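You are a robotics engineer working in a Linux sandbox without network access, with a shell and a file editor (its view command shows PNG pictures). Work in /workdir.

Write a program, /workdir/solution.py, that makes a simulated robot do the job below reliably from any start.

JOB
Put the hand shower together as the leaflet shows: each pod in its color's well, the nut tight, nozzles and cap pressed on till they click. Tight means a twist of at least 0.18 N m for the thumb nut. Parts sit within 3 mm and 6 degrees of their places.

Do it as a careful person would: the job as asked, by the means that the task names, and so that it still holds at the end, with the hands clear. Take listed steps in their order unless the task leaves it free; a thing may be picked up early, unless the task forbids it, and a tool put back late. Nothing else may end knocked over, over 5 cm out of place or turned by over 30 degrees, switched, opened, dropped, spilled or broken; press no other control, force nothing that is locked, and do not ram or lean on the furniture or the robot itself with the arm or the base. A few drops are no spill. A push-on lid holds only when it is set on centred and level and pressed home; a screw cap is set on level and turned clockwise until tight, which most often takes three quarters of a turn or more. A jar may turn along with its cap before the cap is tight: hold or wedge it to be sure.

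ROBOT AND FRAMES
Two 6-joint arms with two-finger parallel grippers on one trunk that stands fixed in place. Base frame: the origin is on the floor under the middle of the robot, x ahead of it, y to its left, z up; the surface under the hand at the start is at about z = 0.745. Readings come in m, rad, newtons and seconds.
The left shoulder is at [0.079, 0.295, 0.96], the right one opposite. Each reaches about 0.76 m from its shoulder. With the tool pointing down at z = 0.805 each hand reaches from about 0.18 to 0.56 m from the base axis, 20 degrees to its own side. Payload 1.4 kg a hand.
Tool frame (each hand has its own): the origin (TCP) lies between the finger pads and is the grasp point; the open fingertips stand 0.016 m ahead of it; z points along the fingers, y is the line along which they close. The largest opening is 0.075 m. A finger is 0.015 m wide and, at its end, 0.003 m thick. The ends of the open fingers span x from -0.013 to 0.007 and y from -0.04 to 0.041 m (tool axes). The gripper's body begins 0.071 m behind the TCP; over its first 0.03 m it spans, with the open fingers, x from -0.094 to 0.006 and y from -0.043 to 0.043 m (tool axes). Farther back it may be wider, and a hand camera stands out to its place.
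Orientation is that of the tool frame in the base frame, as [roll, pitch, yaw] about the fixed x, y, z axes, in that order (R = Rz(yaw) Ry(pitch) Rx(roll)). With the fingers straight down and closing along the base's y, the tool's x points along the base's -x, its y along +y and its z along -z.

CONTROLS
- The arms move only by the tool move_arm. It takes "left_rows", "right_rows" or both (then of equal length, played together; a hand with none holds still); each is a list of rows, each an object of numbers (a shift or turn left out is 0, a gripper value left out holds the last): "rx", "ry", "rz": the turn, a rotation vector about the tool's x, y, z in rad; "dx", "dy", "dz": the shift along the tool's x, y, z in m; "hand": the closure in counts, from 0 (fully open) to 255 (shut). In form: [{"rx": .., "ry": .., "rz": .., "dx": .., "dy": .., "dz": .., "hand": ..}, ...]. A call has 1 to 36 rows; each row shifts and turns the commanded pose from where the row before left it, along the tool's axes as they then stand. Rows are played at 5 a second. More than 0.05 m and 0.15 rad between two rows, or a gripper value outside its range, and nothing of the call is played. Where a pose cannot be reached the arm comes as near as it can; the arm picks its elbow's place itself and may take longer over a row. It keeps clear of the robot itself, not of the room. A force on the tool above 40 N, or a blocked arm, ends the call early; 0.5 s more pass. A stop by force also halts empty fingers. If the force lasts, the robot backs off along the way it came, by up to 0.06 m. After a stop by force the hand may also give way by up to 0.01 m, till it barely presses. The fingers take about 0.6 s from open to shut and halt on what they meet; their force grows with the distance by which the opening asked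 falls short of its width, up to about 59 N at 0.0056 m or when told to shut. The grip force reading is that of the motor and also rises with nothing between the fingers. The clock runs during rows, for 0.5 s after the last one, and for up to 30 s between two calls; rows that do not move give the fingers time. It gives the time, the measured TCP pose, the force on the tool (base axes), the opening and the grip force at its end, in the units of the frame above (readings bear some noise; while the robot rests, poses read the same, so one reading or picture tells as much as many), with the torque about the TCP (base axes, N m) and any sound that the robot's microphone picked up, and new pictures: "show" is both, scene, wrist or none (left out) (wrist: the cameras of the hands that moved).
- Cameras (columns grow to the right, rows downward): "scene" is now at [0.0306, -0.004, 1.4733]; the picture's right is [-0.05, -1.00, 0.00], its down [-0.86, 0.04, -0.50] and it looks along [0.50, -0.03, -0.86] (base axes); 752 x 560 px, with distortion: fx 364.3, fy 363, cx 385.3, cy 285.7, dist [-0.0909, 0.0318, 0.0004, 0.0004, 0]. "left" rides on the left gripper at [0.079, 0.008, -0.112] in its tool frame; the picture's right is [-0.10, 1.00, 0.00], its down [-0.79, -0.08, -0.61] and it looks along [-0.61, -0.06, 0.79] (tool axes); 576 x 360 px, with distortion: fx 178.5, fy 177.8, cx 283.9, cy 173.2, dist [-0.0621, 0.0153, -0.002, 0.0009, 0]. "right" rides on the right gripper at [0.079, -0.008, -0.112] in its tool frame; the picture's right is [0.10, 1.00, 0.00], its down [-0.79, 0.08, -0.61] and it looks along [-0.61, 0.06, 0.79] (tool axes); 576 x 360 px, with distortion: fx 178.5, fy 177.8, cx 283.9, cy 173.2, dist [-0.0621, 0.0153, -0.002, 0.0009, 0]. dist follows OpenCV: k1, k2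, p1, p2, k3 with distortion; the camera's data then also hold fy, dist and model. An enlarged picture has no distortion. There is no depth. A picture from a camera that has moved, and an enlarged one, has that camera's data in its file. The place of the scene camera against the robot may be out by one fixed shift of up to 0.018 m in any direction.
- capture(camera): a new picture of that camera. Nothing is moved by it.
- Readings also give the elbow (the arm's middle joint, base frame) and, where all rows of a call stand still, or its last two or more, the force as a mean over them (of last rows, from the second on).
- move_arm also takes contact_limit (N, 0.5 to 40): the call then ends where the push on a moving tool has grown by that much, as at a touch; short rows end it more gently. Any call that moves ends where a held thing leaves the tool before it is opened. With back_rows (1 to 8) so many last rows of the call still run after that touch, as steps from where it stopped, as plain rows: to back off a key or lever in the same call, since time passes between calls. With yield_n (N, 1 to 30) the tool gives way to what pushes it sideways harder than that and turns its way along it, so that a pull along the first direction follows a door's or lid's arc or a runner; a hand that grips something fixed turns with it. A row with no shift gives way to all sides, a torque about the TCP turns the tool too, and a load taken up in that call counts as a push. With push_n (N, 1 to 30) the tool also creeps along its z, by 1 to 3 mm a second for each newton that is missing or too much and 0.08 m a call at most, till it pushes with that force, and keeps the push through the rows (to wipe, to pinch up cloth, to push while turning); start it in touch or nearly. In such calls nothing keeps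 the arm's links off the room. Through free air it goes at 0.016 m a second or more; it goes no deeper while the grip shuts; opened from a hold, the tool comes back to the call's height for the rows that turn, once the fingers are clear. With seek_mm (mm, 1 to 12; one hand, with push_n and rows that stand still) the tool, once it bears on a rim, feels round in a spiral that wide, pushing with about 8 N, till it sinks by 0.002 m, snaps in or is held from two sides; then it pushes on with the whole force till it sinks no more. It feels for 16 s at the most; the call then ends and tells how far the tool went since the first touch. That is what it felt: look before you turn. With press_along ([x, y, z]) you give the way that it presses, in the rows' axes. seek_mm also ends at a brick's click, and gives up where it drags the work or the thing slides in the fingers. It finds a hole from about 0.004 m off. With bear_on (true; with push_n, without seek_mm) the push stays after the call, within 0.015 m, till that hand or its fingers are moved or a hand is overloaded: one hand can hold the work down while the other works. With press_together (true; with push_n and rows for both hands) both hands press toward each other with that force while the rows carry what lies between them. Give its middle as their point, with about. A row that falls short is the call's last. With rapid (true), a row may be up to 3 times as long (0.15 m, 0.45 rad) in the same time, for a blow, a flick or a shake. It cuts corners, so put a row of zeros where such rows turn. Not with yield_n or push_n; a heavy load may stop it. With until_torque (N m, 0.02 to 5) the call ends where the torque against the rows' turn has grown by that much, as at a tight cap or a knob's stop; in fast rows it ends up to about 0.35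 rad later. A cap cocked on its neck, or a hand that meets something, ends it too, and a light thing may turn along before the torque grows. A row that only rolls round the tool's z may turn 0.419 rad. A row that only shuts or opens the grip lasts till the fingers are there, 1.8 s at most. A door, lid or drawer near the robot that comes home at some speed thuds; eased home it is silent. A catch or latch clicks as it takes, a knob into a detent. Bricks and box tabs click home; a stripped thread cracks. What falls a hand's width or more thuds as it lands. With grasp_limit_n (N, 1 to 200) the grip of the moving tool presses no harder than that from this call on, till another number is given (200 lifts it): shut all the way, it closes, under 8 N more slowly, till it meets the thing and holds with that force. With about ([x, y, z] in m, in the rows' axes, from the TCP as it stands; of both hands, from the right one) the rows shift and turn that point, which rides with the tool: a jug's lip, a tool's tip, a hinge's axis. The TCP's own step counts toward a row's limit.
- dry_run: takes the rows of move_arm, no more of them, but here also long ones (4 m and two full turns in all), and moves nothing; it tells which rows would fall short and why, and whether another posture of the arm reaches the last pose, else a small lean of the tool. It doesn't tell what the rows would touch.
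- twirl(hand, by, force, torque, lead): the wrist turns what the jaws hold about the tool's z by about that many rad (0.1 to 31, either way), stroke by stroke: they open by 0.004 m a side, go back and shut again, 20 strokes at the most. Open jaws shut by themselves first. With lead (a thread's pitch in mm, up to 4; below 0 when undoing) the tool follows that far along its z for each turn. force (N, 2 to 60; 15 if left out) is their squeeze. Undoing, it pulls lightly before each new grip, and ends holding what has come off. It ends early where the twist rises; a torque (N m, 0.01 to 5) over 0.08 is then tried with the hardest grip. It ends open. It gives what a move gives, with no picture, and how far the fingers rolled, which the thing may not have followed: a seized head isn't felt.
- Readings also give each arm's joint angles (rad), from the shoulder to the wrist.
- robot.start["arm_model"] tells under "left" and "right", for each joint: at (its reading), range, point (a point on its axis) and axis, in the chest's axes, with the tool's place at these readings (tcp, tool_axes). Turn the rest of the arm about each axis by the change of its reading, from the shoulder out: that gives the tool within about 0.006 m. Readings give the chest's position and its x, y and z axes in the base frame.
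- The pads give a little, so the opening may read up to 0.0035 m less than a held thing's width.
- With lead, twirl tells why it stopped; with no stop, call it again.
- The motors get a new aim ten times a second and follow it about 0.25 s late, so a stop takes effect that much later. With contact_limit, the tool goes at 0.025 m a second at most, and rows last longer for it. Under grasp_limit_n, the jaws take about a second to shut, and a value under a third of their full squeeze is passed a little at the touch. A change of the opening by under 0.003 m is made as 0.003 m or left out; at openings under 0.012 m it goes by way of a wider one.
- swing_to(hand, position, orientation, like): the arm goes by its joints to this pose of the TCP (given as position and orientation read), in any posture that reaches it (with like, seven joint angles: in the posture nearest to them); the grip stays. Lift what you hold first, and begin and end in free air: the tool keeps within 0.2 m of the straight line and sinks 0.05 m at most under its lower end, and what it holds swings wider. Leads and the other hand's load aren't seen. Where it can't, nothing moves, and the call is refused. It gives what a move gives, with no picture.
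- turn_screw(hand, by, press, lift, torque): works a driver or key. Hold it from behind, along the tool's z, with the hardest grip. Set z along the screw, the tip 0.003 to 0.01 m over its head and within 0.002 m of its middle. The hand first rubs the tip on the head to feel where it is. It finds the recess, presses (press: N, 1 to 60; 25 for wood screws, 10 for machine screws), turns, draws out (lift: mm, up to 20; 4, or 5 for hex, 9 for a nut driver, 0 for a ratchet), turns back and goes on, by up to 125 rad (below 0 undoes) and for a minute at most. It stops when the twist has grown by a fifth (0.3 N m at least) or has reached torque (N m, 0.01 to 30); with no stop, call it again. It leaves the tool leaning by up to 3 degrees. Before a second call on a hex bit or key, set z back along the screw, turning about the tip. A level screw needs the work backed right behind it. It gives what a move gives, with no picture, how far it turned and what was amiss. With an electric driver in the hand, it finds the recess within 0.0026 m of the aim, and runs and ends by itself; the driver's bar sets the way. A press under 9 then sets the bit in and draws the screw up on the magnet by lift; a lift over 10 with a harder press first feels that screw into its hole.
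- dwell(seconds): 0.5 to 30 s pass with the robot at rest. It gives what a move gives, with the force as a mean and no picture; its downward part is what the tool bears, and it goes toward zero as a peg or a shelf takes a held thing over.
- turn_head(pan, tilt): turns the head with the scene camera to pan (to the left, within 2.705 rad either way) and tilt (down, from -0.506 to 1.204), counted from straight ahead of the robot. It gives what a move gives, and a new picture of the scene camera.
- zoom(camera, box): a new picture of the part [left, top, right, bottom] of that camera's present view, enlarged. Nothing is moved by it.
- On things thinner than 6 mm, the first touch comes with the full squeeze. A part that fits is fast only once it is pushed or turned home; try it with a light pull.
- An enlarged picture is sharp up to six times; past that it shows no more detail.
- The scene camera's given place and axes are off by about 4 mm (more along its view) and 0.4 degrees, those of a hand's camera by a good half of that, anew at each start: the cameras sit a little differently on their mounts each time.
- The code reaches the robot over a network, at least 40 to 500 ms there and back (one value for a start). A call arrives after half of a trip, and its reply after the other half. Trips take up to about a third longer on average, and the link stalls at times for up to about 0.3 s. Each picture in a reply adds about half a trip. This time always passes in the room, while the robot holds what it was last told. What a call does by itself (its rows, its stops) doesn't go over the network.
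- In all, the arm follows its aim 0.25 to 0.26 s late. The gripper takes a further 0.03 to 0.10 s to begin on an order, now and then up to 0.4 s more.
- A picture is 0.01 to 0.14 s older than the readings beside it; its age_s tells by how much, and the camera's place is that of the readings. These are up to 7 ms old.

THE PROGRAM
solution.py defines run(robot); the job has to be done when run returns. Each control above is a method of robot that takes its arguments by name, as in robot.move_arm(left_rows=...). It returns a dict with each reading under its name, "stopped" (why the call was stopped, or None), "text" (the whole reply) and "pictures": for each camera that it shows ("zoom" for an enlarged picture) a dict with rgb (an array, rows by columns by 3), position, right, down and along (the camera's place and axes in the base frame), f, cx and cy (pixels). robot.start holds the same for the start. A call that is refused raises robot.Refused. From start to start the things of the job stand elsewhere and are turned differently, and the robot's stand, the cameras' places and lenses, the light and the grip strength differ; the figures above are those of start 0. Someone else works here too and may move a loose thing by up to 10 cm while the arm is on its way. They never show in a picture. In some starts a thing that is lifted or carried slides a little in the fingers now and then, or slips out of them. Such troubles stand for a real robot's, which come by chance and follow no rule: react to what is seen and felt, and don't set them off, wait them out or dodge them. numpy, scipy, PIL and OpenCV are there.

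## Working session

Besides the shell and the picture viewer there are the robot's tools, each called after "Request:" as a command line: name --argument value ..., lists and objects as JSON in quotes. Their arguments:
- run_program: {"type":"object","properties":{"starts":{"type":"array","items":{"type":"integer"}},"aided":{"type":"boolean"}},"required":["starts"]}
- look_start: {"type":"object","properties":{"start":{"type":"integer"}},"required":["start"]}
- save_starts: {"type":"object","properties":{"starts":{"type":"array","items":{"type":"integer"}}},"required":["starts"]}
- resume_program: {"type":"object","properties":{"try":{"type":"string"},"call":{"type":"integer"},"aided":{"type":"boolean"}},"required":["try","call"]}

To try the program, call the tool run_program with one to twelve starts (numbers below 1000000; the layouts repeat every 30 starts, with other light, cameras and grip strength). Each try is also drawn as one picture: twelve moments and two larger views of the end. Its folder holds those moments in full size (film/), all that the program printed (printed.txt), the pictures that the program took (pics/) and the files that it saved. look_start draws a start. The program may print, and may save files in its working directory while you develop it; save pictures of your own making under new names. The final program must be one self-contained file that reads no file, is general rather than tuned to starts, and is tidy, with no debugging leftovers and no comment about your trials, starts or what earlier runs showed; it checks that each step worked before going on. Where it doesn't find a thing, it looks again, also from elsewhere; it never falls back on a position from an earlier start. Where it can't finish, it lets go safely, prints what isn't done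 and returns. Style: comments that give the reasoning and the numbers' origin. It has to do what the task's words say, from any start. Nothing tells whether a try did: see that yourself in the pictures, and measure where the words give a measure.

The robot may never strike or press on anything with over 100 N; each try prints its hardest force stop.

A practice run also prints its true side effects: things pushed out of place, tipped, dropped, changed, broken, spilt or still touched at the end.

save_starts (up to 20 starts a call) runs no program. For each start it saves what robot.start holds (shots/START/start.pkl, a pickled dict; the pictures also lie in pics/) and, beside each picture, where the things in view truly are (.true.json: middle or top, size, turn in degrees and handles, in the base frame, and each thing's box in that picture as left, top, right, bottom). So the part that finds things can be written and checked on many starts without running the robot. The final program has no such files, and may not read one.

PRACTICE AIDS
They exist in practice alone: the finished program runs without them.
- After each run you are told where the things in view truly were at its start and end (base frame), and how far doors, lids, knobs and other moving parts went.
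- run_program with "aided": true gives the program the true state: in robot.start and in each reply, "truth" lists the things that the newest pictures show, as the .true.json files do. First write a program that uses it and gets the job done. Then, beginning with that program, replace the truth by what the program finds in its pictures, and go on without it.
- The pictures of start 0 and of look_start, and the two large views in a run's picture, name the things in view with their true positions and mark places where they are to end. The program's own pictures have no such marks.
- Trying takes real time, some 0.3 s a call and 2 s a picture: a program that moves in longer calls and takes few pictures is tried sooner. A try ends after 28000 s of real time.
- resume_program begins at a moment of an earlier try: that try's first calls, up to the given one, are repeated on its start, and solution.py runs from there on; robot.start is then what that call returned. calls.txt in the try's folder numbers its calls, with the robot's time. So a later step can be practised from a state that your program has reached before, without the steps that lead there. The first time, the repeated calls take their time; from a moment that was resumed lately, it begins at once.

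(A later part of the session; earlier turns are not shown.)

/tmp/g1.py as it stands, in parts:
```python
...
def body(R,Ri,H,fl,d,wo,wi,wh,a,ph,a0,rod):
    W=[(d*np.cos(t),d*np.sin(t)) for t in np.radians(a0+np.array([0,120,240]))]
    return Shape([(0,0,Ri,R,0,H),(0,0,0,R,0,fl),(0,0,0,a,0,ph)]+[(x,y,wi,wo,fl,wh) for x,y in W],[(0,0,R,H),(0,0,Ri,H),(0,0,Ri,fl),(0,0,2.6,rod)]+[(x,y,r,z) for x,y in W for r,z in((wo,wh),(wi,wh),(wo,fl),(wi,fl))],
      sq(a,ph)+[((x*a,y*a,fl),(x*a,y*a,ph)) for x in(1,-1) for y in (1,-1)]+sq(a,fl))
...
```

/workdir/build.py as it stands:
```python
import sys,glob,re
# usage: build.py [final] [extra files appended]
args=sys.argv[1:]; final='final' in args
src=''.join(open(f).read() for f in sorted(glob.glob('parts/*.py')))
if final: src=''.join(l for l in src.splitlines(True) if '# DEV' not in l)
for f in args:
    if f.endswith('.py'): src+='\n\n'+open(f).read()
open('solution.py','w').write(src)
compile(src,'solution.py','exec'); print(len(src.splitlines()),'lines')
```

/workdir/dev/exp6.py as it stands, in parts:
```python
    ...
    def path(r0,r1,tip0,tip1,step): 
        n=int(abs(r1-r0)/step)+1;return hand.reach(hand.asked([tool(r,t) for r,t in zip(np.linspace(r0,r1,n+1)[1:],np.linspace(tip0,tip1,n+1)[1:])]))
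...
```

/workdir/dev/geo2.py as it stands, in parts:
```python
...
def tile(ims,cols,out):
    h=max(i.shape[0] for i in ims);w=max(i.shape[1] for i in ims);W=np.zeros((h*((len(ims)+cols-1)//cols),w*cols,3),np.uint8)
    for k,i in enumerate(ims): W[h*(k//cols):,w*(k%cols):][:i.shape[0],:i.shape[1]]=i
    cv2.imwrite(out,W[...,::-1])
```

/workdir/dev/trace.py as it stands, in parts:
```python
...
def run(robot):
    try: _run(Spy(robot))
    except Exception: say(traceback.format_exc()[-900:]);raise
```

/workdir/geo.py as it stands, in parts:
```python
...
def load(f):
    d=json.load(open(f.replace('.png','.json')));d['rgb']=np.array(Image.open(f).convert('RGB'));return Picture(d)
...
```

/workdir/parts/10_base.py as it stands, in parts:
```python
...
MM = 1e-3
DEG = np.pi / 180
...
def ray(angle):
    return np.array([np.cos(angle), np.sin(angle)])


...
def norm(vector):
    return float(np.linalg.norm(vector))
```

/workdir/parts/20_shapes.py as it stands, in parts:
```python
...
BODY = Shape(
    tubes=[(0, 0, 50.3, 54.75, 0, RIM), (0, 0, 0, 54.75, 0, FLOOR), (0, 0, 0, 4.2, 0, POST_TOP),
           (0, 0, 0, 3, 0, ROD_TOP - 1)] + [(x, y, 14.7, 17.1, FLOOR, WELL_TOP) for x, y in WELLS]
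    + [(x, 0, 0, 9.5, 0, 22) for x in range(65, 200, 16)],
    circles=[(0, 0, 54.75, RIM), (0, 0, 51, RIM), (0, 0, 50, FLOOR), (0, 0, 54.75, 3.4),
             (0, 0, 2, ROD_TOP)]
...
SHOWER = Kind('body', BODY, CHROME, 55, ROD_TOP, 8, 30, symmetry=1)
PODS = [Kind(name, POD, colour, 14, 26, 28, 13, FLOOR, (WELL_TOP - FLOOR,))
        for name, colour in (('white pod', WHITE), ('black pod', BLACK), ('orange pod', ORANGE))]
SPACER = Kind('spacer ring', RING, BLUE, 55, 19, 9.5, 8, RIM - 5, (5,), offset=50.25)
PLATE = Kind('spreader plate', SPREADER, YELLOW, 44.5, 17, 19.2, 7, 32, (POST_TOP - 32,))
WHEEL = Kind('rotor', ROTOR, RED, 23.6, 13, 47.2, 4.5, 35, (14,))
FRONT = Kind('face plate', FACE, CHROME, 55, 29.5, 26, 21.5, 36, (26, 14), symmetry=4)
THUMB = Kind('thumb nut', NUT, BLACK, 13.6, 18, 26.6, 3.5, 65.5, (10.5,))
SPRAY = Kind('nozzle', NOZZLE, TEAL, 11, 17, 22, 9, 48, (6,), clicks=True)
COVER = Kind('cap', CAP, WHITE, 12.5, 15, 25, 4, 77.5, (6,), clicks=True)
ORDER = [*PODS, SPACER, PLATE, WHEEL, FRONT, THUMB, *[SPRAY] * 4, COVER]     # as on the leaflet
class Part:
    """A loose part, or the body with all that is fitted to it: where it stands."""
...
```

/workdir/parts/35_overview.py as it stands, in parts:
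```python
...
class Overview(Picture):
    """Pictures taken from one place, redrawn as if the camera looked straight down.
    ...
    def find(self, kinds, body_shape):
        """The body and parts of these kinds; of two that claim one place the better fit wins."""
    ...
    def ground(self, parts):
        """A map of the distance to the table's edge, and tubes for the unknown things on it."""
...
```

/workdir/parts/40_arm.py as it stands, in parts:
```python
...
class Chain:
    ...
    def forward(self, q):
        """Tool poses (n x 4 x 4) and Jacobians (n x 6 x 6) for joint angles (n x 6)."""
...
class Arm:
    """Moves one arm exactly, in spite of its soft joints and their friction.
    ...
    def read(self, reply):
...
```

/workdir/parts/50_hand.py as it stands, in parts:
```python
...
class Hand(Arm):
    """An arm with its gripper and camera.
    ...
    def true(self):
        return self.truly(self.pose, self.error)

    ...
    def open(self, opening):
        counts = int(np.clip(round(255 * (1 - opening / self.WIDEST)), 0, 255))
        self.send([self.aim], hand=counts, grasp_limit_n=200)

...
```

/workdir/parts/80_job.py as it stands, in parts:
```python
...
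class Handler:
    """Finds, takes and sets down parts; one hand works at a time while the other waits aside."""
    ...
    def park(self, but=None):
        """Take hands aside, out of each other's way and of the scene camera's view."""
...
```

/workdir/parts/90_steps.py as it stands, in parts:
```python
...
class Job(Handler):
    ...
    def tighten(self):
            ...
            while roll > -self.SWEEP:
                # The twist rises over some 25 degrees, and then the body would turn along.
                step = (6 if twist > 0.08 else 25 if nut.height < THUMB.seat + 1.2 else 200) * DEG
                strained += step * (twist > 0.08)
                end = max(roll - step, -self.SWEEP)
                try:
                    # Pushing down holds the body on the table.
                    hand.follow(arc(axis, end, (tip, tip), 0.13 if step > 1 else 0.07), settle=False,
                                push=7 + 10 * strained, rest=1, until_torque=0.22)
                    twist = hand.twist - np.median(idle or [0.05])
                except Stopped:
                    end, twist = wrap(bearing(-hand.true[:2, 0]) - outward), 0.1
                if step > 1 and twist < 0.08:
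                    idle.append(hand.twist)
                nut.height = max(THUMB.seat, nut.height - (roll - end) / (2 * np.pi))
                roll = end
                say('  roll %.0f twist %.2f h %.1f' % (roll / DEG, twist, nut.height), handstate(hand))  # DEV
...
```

```bash
cd /workdir; cat > dev/mock.py <<'E'
import glob,pickle,sys,time,json,os,traceback
exec(''.join(open(f).read() for f in sorted(glob.glob('/workdir/parts/*.py'))))
np.set_printoptions(precision=0,suppress=True,linewidth=200)
say=lambda *a:None;handstate=lambda h:''
K={'body':SHOWER,'white':PODS[0],'black':PODS[1],'orange':PODS[2],'spacer':SPACER,'spreader':PLATE,'rotor':WHEEL,'face':FRONT,'nozzle':SPRAY,'nut':THUMB,'cap':COVER}
S={}
def send(self,aims,rest=0,hand=None,**o):
    for a in np.atleast_2d(aims):
        q0=self.q;self.q=np.clip(self.q,a-self.PLAY[0],a-self.PLAY[1]);S['rows']+=1
        if 'until_torque' in o: S['turn']+=abs(self.q[5]-q0[5])
    S['rows']+=rest+4;self.aim=a.copy();(self.pose,),(self.jacobian,)=self.chain.forward(self.q)
    self.twist=0.05+max(0,S['turn']-41)*0.75
    if hand is not None:
        j=S['job'];self.width=0.075*(1-hand/255)
        if hand==255: self.width=min(j.table.loose+[j.table.body],key=lambda p:norm(p.xy-self.true[:2,3])-p.kind.offset*MM).kind.width*MM if not(j.seats and j.seats[-1].kind is THUMB and S['turn']<41.3 and norm(j.table.body.xy-self.true[:2,3])<.02) else .0266
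Arm.send=send
Hand.look=lambda s,p:S.__setitem__('rows',S['rows']+4);Hand.measure=Hand.feel=lambda *a:True;Hand.inspect=lambda *a:np.zeros(2)
def calibrate(s): s.calibrated=True
Hand.calibrate=calibrate
def press(s,f): s.clicked=True
Hand.press=press
_follow=Arm.follow
Arm.follow=lambda s,p,settle=True,push=0,**o:_follow(s,p,settle,0,**o)
def survey(self):
    self.park()
    if self.table.body: return
    T=S['truth'];P=[]
    for t in T:
        for w,k in K.items():
            if w in t['name']:
                p=Part(k,t['centre'][:2],t['yaw']*DEG)
                if k is SHOWER: p.xy-=0.0745*ray(p.yaw);self.table.body=p
                else: self.table.loose.append(p)
    self.well_colours=PODS
    f=f"/workdir/runs/019_start{S['n']+60}/survey.pkl"
    if os.path.exists(f):
        ov=Overview(pickle.load(open(f,'rb'))['tiles']);F=ov.find(ORDER,BODY);self.table.inland,self.table.others=ov.ground(F)
        self.table.others[:,:2]+=self.table.body.xy-[p for p in F if p.kind is SHOWER][0].xy
    else: self.table.inland=np.tile((0.95-np.arange(800)*MM-min(t['centre'][0] for t in T)+.04)[:,None],(1,1400))
Handler.survey=survey
_take=Handler.take
def take(self,hand,part,way):
    S['log']+=' %s:%s%d'%(part.kind.name[:3],hand.side[0],round(way[1]/DEG));_take(self,hand,part,way)
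Handler.take=take
_init=Handler.__init__
def init(self,r): _init(self,r);S['job']=self
Handler.__init__=init
def print(*a): S['log']+=' ['+' '.join(map(str,a))+']'
for n in map(int,sys.argv[1:]):
    class R:
        start=pickle.load(open(f'/workdir/shots/{n}/start.pkl','rb'))
        class Refused(Exception): pass
    S.update(n=n,rows=0,turn=0,log='',truth=json.load(open(f'/workdir/shots/{n}/pics/000_scene.true.json'))['things']);t=time.time()
    try: run(R)
    except Exception: traceback.print_exc()
    sys.stdout.write('%d robot %.0fs cpu %.0fs body %s %s\n'%(n,S['rows']/5,time.time()-t,S['job'].table.body.xy*1e3,S['log']));sys.stdout.flush()
E
(./py dev/mock.py 0 1 3 6 7 12 > /tmp/a.txt 2>&1 & ./py dev/mock.py 13 17 20 23 25 28 > /tmp/b.txt 2>&1; wait); cat /tmp/a.txt /tmp/b.txt | cut -c1-600
```

```text
0 robot 927s cpu 17s body [320.  60.]  whi:l0 bod:r16 whi:l0 bla:l0 ora:l0 spa:l0 spr:l32 spr:l0 rot:l0 fac:r0 thu:r0 noz:l0 noz:r0 noz:r0 noz:r40 noz:r0 cap:r32 cap:r0 [The hand shower is assembled.]
1 robot 910s cpu 17s body [350. -30.]  bla:r0 thu:l0 bod:r8 whi:l0 bla:r0 ora:r0 spa:l0 spr:l0 rot:l0 fac:r0 thu:l0 noz:l0 noz:r0 noz:r0 noz:r24 noz:r0 cap:r0 [The hand shower is assembled.]
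3 robot 864s cpu 18s body [310.  60.]  thu:l0 bod:l24 whi:l0 bla:l0 ora:l0 spa:l0 spr:l0 rot:l0 fac:r32 fac:r0 thu:l0 noz:l0 noz:r0 noz:r0 noz:r0 cap:l0 [The hand shower is assembled.]
6 robot 876s cpu 15s body [360. -60.]  bod:r24 whi:l8 bla:l0 ora:l0 spa:l0 spr:l40 spr:l0 rot:l0 fac:r24 fac:r0 thu:r0 noz:r0 noz:r0 noz:r0 noz:r46 noz:r0 cap:r0 [The hand shower is assembled.]
7 robot 901s cpu 16s body [340. -15.]  rot:l0 bod:r8 whi:l0 bla:l0 ora:l0 spa:l0 spr:l0 rot:l0 fac:r0 thu:r0 noz:l0 noz:l0 noz:r16 noz:r0 noz:r32 noz:r0 cap:r0 [The hand shower is assembled.]
12 robot 229s cpu 13s body [420.  60.]  noz:l0 bod:l24 whi:l0 bla:l0 ora:l0 spa:l0 [Trouble: there is no way to move the spreader plate.] [Trouble: there is no way to move the spreader plate.] [Trouble: there is no way to move the spreader plate.] [Trouble: there is no way to move the spreader plate.] [Trouble: there is no way to move the spreader plate.] [Trouble: there is no way to move the spreader plate.] [Not done: spreader plate, rotor, face plate, thumb nut, nozzle, nozzle, nozzle, nozzle, cap]
13 robot 941s cpu 16s body [370. -15.]  ora:r0 thu:r0 bod:r24 whi:l0 bla:l0 ora:r0 spa:l0 spr:l0 rot:l0 fac:r0 thu:r0 noz:r0 noz:l46 noz:l0 noz:r40 noz:r0 noz:r40 noz:r0 cap:r0 [The hand shower is assembled.]
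17 robot 856s cpu 16s body [320.  60.]  bod:r0 whi:l32 whi:l0 bla:r0 ora:l0 spa:l0 spr:l0 rot:l0 fac:r0 thu:r0 noz:l0 noz:l0 noz:r0 noz:r0 cap:r0 [The hand shower is assembled.]
20 robot 998s cpu 17s body [410. -60.]  whi:r0 noz:l0 noz:l0 bod:l16 whi:r0 bla:l8 ora:r0 spa:l0 spr:l0 rot:l0 fac:r24 fac:r0 thu:r50 thu:r0 noz:r0 noz:l0 noz:r0 noz:l0 cap:r0 [The hand shower is assembled.]
23 robot 917s cpu 17s body [320.  45.]  bod:l8 whi:l0 bla:r0 ora:l24 ora:l0 spa:l0 spr:l32 spr:l0 rot:l0 fac:r0 thu:r0 noz:r0 noz:l0 noz:r0 noz:r0 cap:r24 cap:r0 [The hand shower is assembled.]
25 robot 343s cpu 14s body [380.  30.]  ora:r0 bod:l8 whi:l0 bla:r0 ora:r0 spa:l0 spr:l32 spr:l0 rot:l0 [Trouble: there is no way to move the face plate.] [Trouble: there is no way to move the face plate.] [Trouble: there is no way to move the face plate.] [Trouble: there is no way to move the face plate.] [Trouble: there is no way to move the face plate.] [Trouble: there is no way to move the face plate.] [Not done: face plate, thumb nut, nozzle, nozzle, nozzle, nozzle, cap]
28 robot 895s cpu 14s body [380. -30.]  bod:r16 whi:l0 bla:l8 ora:l46 ora:l0 spa:l0 spr:l50 spr:l0 rot:l0 fac:r40 fac:r0 thu:r0 noz:l0 noz:r0 noz:r0 noz:r0 cap:r0 [The hand shower is assembled.]
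```

```bash
cd /workdir; python3 build.py dev/trace.py
```

```text
1885 lines
```

Request:
run_program --starts '[90,91,93,96,103,107]' --aided true

```text
start 90: the program ran to its end; ended at 801 s after 449 calls; force stops 0; side effects: shw nozzle0 is still touched; picture: runs/020_start90/film.png
truly, at the start (base frame, m): hand shower body middle [0.51, -0.078, 0.783], turned -82.0 degrees; white filter pod middle [0.305, 0.011, 0.758], turned -67.0 degrees; black filter pod middle [0.409, 0.202, 0.758], turned 65.0 degrees; orange filter pod middle [0.331, 0.173, 0.758], turned 130.0 degrees; spacer ring middle [0.6, 0.205, 0.754], turned 47.0 degrees; spreader plate middle [0.655, 0.383, 0.754], turned -4.0 degrees; rotor middle [0.378, 0.436, 0.752], turned -178.0 degrees; face plate middle [0.427, -0.378, 0.76], turned -101.0 degrees; spray nozzle middle [0.325, -0.051, 0.754], turned 175.0 degrees; spray nozzle middle [0.339, -0.186, 0.754], turned 107.0 degrees; spray nozzle middle [0.289, -0.168, 0.754], turned 170.0 degrees; spray nozzle middle [0.65, -0.096, 0.754], turned 117.0 degrees; thumb nut middle [0.307, -0.102, 0.754], turned -84.0 degrees; center cap middle [0.68, -0.296, 0.752], turned -70.0 degrees; glass shade middle [0.37, -0.645, 0.775], turned -73.0 degrees; glass shade middle [0.545, -0.585, 0.775], turned -90.0 degrees
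truly, at the end (base frame, m): hand shower body middle [0.404, -0.052, 0.783], turned -81.0 degrees; white filter pod middle [0.421, 0.025, 0.764], turned -68.0 degrees; black filter pod middle [0.376, 0.043, 0.764], turned 36.0 degrees; orange filter pod middle [0.383, -0.005, 0.764], turned 55.0 degrees; spacer ring middle [0.393, 0.022, 0.771], turned -41.0 degrees; spreader plate middle [0.393, 0.021, 0.786], turned -63.0 degrees; rotor middle [0.394, 0.021, 0.787], turned 119.0 degrees; face plate middle [0.393, 0.021, 0.796], turned 8.0 degrees; spray nozzle middle [0.145, 0.498, 0.968], turned -44.0 degrees; spray nozzle middle [0.339, -0.186, 0.754], turned 107.0 degrees; spray nozzle middle [0.289, -0.168, 0.754], turned 170.0 degrees; spray nozzle middle [0.65, -0.096, 0.754], turned 117.0 degrees; thumb nut middle [0.393, 0.021, 0.82], turned -139.0 degrees; center cap middle [0.68, -0.296, 0.752], turned -70.0 degrees; glass shade middle [0.37, -0.645, 0.775], turned -73.0 degrees
Trouble: stopped in row 6 (left hand): the held thing left the tool; the commanded pose is now the measured one.
Trouble: the spreader plate is not where it was.
Trouble: the nozzle cannot be set down as it is held.
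Trouble: the nozzle is not in the fingers.
Trouble: the left arm cannot reach that far.
Trouble: the left arm cannot reach that far.
Trouble: the left arm cannot reach that far.
Trouble: the left arm cannot reach that far.
Not done: tightening the thumb nut, nozzle, nozzle, nozzle, nozzle, cap

start 91: the program ran to its end; ended at 1127 s after 603 calls; force stops 0; side effects: none; picture: runs/020_start91/film.png
truly, at the start (base frame, m): hand shower body middle [0.52, -0.07, 0.783], turned 96.0 degrees; white filter pod middle [0.422, 0.37, 0.758], turned -152.0 degrees; black filter pod middle [0.371, -0.065, 0.758], turned 160.0 degrees; orange filter pod middle [0.297, 0.073, 0.758], turned 31.0 degrees; spacer ring middle [0.495, 0.165, 0.754], turned 125.0 degrees; spreader plate middle [0.531, 0.319, 0.754], turned 21.0 degrees; rotor middle [0.358, 0.229, 0.752], turned 61.0 degrees; face plate middle [0.345, -0.389, 0.76], turned -2.0 degrees; spray nozzle middle [0.321, 0.129, 0.754], turned 146.0 degrees; spray nozzle middle [0.323, -0.206, 0.754], turned 34.0 degrees; spray nozzle middle [0.615, -0.392, 0.754], turned -86.0 degrees; spray nozzle middle [0.415, -0.299, 0.754], turned 99.0 degrees; thumb nut middle [0.37, 0.033, 0.754], turned -10.0 degrees; center cap middle [0.389, -0.252, 0.752], turned -171.0 degrees
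truly, at the end (base frame, m): hand shower body middle [0.297, 0.01, 0.783], turned 96.0 degrees; white filter pod middle [0.276, -0.067, 0.764], turned -162.0 degrees; black filter pod middle [0.32, -0.087, 0.764], turned 90.0 degrees; orange filter pod middle [0.316, -0.039, 0.764], turned -40.0 degrees; spacer ring middle [0.304, -0.065, 0.771], turned 38.0 degrees; spreader plate middle [0.304, -0.064, 0.786], turned 177.0 degrees; rotor middle [0.304, -0.065, 0.787], turned 6.0 degrees; face plate middle [0.304, -0.065, 0.796], turned 95.0 degrees; spray nozzle middle [0.307, -0.1, 0.802], turned -20.0 degrees; spray nozzle middle [0.269, -0.068, 0.801], turned 34.0 degrees; spray nozzle middle [0.301, -0.03, 0.802], turned -26.0 degrees; spray nozzle middle [0.339, -0.062, 0.802], turned 146.0 degrees; thumb nut middle [0.304, -0.065, 0.82], turned -60.0 degrees; center cap middle [0.304, -0.065, 0.831], turned -141.0 degrees; glass shade middle [0.37, -0.645, 0.775], turned -73.0 degrees
Trouble: the thumb nut does not get tight.
The hand shower is assembled.

start 93: the program ran to its end; ended at 285 s after 152 calls; force stops 0; side effects: none; picture: runs/020_start93/film.png
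truly, at the start (base frame, m): hand shower body middle [0.576, 0.008, 0.783], turned -91.0 degrees; white filter pod middle [0.409, 0.122, 0.758], turned -150.0 degrees; black filter pod middle [0.422, 0.004, 0.758], turned 140.0 degrees; orange filter pod middle [0.421, 0.341, 0.758], turned -110.0 degrees; spacer ring middle [0.527, 0.233, 0.754], turned -30.0 degrees; spreader plate middle [0.46, 0.436, 0.754], turned 53.0 degrees; rotor middle [0.305, 0.173, 0.752], turned -123.0 degrees; face plate middle [0.662, -0.241, 0.76], turned -175.0 degrees; spray nozzle middle [0.384, -0.136, 0.754], turned 162.0 degrees; spray nozzle middle [0.481, -0.142, 0.754], turned 57.0 degrees; spray nozzle middle [0.365, -0.019, 0.754], turned -41.0 degrees; spray nozzle middle [0.464, -0.055, 0.754], turned -108.0 degrees; thumb nut middle [0.299, 0.082, 0.754], turned -128.0 degrees; center cap middle [0.338, -0.069, 0.752], turned 128.0 degrees; glass shade middle [0.37, -0.595, 0.775], turned -73.0 degrees; glass shade middle [0.545, -0.535, 0.775], turned -90.0 degrees
truly, at the end (base frame, m): hand shower body middle [0.297, 0.009, 0.783], turned -100.0 degrees; white filter pod middle [0.337, 0.077, 0.764], turned -134.0 degrees; black filter pod middle [0.472, -0.017, 0.758], turned 137.0 degrees; orange filter pod middle [0.421, 0.341, 0.758], turned -110.0 degrees; spacer ring middle [0.527, 0.233, 0.754], turned -30.0 degrees; spreader plate middle [0.46, 0.436, 0.754], turned 53.0 degrees; rotor middle [0.305, 0.173, 0.752], turned -123.0 degrees; face plate middle [0.662, -0.241, 0.76], turned -175.0 degrees; spray nozzle middle [0.384, -0.136, 0.754], turned 162.0 degrees; spray nozzle middle [0.478, -0.146, 0.754], turned 72.0 degrees; spray nozzle middle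 [0.365, -0.019, 0.754], turned -41.0 degrees; spray nozzle middle [0.464, -0.055, 0.754], turned -108.0 degrees; thumb nut middle [0.39, 0.196, 0.754], turned -99.0 degrees; center cap middle [0.338, -0.069, 0.752], turned 128.0 degrees; glass shade middle [0.37, -0.595, 0.775], turned -73.0 degrees
Trouble: the black pod is not where it was.
Trouble: the black pod is not where it was.
Trouble: the black pod is not where it was.
Trouble: the black pod is not where it was.
Trouble: the black pod is not where it was.
Trouble: the black pod is not where it was.
Not done: black pod, orange pod, spacer ring, spreader plate, rotor, face plate, thumb nut, nozzle, nozzle, nozzle, nozzle, cap

start 96: the program ran to its end; ended at 293 s after 143 calls; force stops 0; side effects: none; picture: runs/020_start96/film.png
truly, at the start (base frame, m): hand shower body middle [0.545, -0.064, 0.783], turned -79.0 degrees; white filter pod middle [0.38, 0.321, 0.758], turned 102.0 degrees; black filter pod middle [0.469, 0.134, 0.758], turned -38.0 degrees; orange filter pod middle [0.37, 0.098, 0.758], turned 67.0 degrees; spacer ring middle [0.597, 0.17, 0.754], turned 28.0 degrees; spreader plate middle [0.708, 0.38, 0.754], turned 117.0 degrees; rotor middle [0.428, 0.412, 0.752], turned -58.0 degrees; face plate middle [0.625, -0.378, 0.76], turned -79.0 degrees; spray nozzle middle [0.506, -0.259, 0.754], turned 19.0 degrees; spray nozzle middle [0.432, -0.007, 0.754], turned -176.0 degrees; spray nozzle middle [0.668, -0.014, 0.754], turned 107.0 degrees; spray nozzle middle [0.557, -0.252, 0.754], turned -21.0 degrees; thumb nut middle [0.386, -0.22, 0.754], turned -71.0 degrees; center cap middle [0.377, -0.345, 0.752], turned -19.0 degrees
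truly, at the end (base frame, m): hand shower body middle [0.392, -0.093, 0.783], turned -62.0 degrees; white filter pod middle [0.38, 0.321, 0.758], turned 102.0 degrees; black filter pod middle [0.469, 0.134, 0.758], turned -38.0 degrees; orange filter pod middle [0.37, 0.098, 0.758], turned 67.0 degrees; spacer ring middle [0.597, 0.17, 0.754], turned 28.0 degrees; spreader plate middle [0.708, 0.38, 0.754], turned 117.0 degrees; rotor middle [0.428, 0.412, 0.752], turned -58.0 degrees; face plate middle [0.625, -0.378, 0.76], turned -79.0 degrees; spray nozzle middle [0.506, -0.259, 0.754], turned 19.0 degrees; spray nozzle middle [0.435, 0.064, 0.754], turned -116.0 degrees; spray nozzle middle [0.668, -0.014, 0.754], turned 107.0 degrees; spray nozzle middle [0.557, -0.252, 0.754], turned -21.0 degrees; thumb nut middle [0.386, -0.22, 0.754], turned -71.0 degrees; center cap middle [0.377, -0.345, 0.752], turned -19.0 degrees; glass shade middle [0.42, -0.645, 0.775], turned -73.0 degrees
Trouble: the white pod is not where it was.
Trouble: the white pod is not where it was.
Trouble: the white pod is not where it was.
Trouble: the white pod is not where it was.
Trouble: the white pod is not where it was.
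Trouble: the white pod is not where it was.
Not done: white pod, black pod, orange pod, spacer ring, spreader plate, rotor, face plate, thumb nut, nozzle, nozzle, nozzle, nozzle, cap

start 103: the program ran to its end; ended at 1099 s after 610 calls; force stops 0; side effects: none; picture: runs/020_start103/film.png
truly, at the start (base frame, m): hand shower body middle [0.556, -0.128, 0.783], turned -84.0 degrees; white filter pod middle [0.346, 0.224, 0.758], turned 38.0 degrees; black filter pod middle [0.467, 0.115, 0.758], turned -30.0 degrees; orange filter pod middle [0.433, -0.004, 0.758], turned 13.0 degrees; spacer ring middle [0.588, 0.172, 0.754], turned -78.0 degrees; spreader plate middle [0.533, 0.335, 0.754], turned -71.0 degrees; rotor middle [0.349, 0.105, 0.752], turned -156.0 degrees; face plate middle [0.575, -0.368, 0.76], turned -19.0 degrees; spray nozzle middle [0.424, -0.295, 0.754], turned 124.0 degrees; spray nozzle middle [0.669, -0.14, 0.754], turned -33.0 degrees; spray nozzle middle [0.668, 0.03, 0.754], turned 97.0 degrees; thumb nut middle [0.385, -0.078, 0.754], turned -57.0 degrees; center cap middle [0.426, -0.41, 0.752], turned 37.0 degrees
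truly, at the end (base frame, m): hand shower body middle [0.365, -0.102, 0.783], turned -82.0 degrees; white filter pod middle [0.382, -0.025, 0.764], turned 55.0 degrees; black filter pod middle [0.337, -0.007, 0.764], turned -57.0 degrees; orange filter pod middle [0.344, -0.055, 0.764], turned 116.0 degrees; spacer ring middle [0.354, -0.029, 0.771], turned -161.0 degrees; spreader plate middle [0.354, -0.029, 0.786], turned -143.0 degrees; rotor middle [0.353, -0.029, 0.787], turned -173.0 degrees; face plate middle [0.355, -0.029, 0.796], turned -81.0 degrees; spray nozzle middle [0.389, -0.023, 0.801], turned 168.0 degrees; spray nozzle middle [0.682, -0.262, 0.754], turned 174.0 degrees; spray nozzle middle [0.669, -0.14, 0.754], turned -33.0 degrees; spray nozzle middle [0.349, 0.006, 0.802], turned 39.0 degrees; thumb nut middle [0.355, -0.028, 0.82], turned -72.0 degrees; center cap middle [0.426, -0.41, 0.752], turned 37.0 degrees; glass shade middle [0.42, -0.695, 0.775], turned -73.0 degrees
Trouble: the black pod is not where it was.
Trouble: the nozzle is not in the fingers.
Trouble: the nozzle is not where it was.
Trouble: the nozzle is not where it was.
Trouble: the nozzle is not in the fingers.
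Trouble: the nozzle is not in the fingers.
Trouble: the nozzle is not in the fingers.
Not done: nozzle, nozzle, cap

start 107: the program ran to its end; ended at 1084 s after 617 calls; force stops 0; side effects: none; picture: runs/020_start107/film.png
truly, at the start (base frame, m): hand shower body middle [0.492, -0.144, 0.783], turned 70.0 degrees; white filter pod middle [0.584, 0.034, 0.758], turned -49.0 degrees; black filter pod middle [0.327, -0.118, 0.758], turned 82.0 degrees; orange filter pod middle [0.434, 0.383, 0.758], turned -106.0 degrees; spacer ring middle [0.589, 0.196, 0.754], turned 96.0 degrees; spreader plate middle [0.532, 0.352, 0.754], turned 89.0 degrees; rotor middle [0.314, -0.05, 0.752], turned 177.0 degrees; face plate middle [0.393, -0.455, 0.76], turned 160.0 degrees; spray nozzle middle [0.289, -0.252, 0.754], turned 23.0 degrees; spray nozzle middle [0.473, 0.161, 0.754], turned -149.0 degrees; spray nozzle middle [0.565, -0.39, 0.754], turned 65.0 degrees; spray nozzle middle [0.331, 0.213, 0.754], turned 95.0 degrees; thumb nut middle [0.496, -0.404, 0.754], turned 84.0 degrees; center cap middle [0.357, -0.173, 0.752], turned -135.0 degrees
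truly, at the end (base frame, m): hand shower body middle [0.348, 0.086, 0.783], turned 69.0 degrees; white filter pod middle [0.296, 0.027, 0.764], turned -30.0 degrees; black filter pod middle [0.326, -0.011, 0.764], turned 141.0 degrees; orange filter pod middle [0.343, 0.034, 0.764], turned -98.0 degrees; spacer ring middle [0.322, 0.017, 0.771], turned 152.0 degrees; spreader plate middle [0.321, 0.017, 0.786], turned 0.0 degrees; rotor middle [0.321, 0.017, 0.787], turned -153.0 degrees; face plate middle [0.322, 0.016, 0.796], turned -113.0 degrees; spray nozzle middle [0.354, 0.003, 0.801], turned 53.0 degrees; spray nozzle middle [0.309, -0.016, 0.801], turned 155.0 degrees; spray nozzle middle [0.335, 0.049, 0.801], turned -147.0 degrees; spray nozzle middle [0.29, 0.03, 0.802], turned 92.0 degrees; thumb nut middle [0.322, 0.016, 0.82], turned 126.0 degrees; center cap middle [0.322, 0.016, 0.831], turned -105.0 degrees; glass shade middle [0.37, -0.695, 0.775], turned -73.0 degrees
Trouble: the black pod is not where it was.
Trouble: the body is not where it was.
Trouble: the nozzle is not in the fingers.
The hand shower is assembled.
```

```bash
cd /workdir; for d in runs/020*; do echo == $d; grep -E "PRINT|STOPPED|Traceback|Error" $d/log.txt | cut -c1-170 | head -14; done
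```

```text
== runs/020_start103
 97   149  PRINT Trouble: the black pod is not where it was.
403   750   STOPPED stopped in row 3 (right hand): the torque grew by the amount asked; the commanded pose is now the measured one
405   752   STOPPED stopped in row 3 (right hand): the torque grew by the amount asked; the commanded pose is now the measured one
500   905  PRINT Trouble: the nozzle is not in the fingers.
518   936  PRINT Trouble: the nozzle is not where it was.
536   967  PRINT Trouble: the nozzle is not where it was.
560  1008  PRINT Trouble: the nozzle is not in the fingers.
585  1050  PRINT Trouble: the nozzle is not in the fingers.
606  1089  PRINT Trouble: the nozzle is not in the fingers.
610  1099  PRINT Not done: nozzle, nozzle, cap
== runs/020_start107
106   170  PRINT Trouble: the black pod is not where it was.
305   485  PRINT Trouble: the body is not where it was.
494   878  PRINT Trouble: the nozzle is not in the fingers.
617  1084  PRINT The hand shower is assembled.
== runs/020_start90
123   186     STOPPED stopped in row 6 (left hand): the held thing left the tool; the commanded pose is now the measured one
124   186  PRINT Trouble: stopped in row 6 (left hand): the held thing left the tool; the commanded pose is now the measured one.
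168   256  PRINT Trouble: the spreader plate is not where it was.
423   748  PRINT Trouble: the nozzle cannot be set down as it is held.
448   794  PRINT Trouble: the nozzle is not in the fingers.
448   794  PRINT Trouble: the left arm cannot reach that far.
448   794  PRINT Trouble: the left arm cannot reach that far.
448   794  PRINT Trouble: the left arm cannot reach that far.
448   794  PRINT Trouble: the left arm cannot reach that far.
449   801  PRINT Not done: tightening the thumb nut, nozzle, nozzle, nozzle, nozzle, cap
== runs/020_start91
380   759   STOPPED stopped in row 4 (right hand): the torque grew by the amount asked; the commanded pose is now the measured one
382   761   STOPPED stopped in row 3 (right hand): the torque grew by the amount asked; the commanded pose is now the measured one
384   764   STOPPED stopped in row 3 (right hand): the torque grew by the amount asked; the commanded pose is now the measured one
386   766   STOPPED stopped in row 3 (right hand): the torque grew by the amount asked; the commanded pose is now the measured one
388   768   STOPPED stopped in row 3 (right hand): the torque grew by the amount asked; the commanded pose is now the measured one
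390   770   STOPPED stopped in row 3 (right hand): the torque grew by the amount asked; the commanded pose is now the measured one
392   772   STOPPED stopped in row 3 (right hand): the torque grew by the amount asked; the commanded pose is now the measured one
394   775   STOPPED stopped in row 3 (right hand): the torque grew by the amount asked; the commanded pose is now the measured one
396   777   STOPPED stopped in row 3 (right hand): the torque grew by the amount asked; the commanded pose is now the measured one
398   779   STOPPED stopped in row 3 (right hand): the torque grew by the amount asked; the commanded pose is now the measured one
401   782  PRINT Trouble: the thumb nut does not get tight.
420   817   STOPPED stopped in row 3 (right hand): the torque grew by the amount asked; the commanded pose is now the measured one
422   819   STOPPED stopped in row 3 (right hand): the torque grew by the amount asked; the commanded pose is now the measured one
424   822   STOPPED stopped in row 3 (right hand): the torque grew by the amount asked; the commanded pose is now the measured one
== runs/020_start93
 76   122  PRINT Trouble: the black pod is not where it was.
 90   152  PRINT Trouble: the black pod is not where it was.
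104   182  PRINT Trouble: the black pod is not where it was.
118   211  PRINT Trouble: the black pod is not where it was.
132   241  PRINT Trouble: the black pod is not where it was.
148   273  PRINT Trouble: the black pod is not where it was.
152   285  PRINT Not done: black pod, orange pod, spacer ring, spreader plate, rotor, face plate, thumb nut, nozzle, nozzle, nozzle, nozzle, cap
== runs/020_start96
 59   134  PRINT Trouble: the white pod is not where it was.
 75   164  PRINT Trouble: the white pod is not where it was.
 91   194  PRINT Trouble: the white pod is not where it was.
107   224  PRINT Trouble: the white pod is not where it was.
123   253  PRINT Trouble: the white pod is not where it was.
139   283  PRINT Trouble: the white pod is not where it was.
143   293  PRINT Not done: white pod, black pod, orange pod, spacer ring, spreader plate, rotor, face plate, thumb nut, nozzle, nozzle, nozzle, nozzle, cap
```

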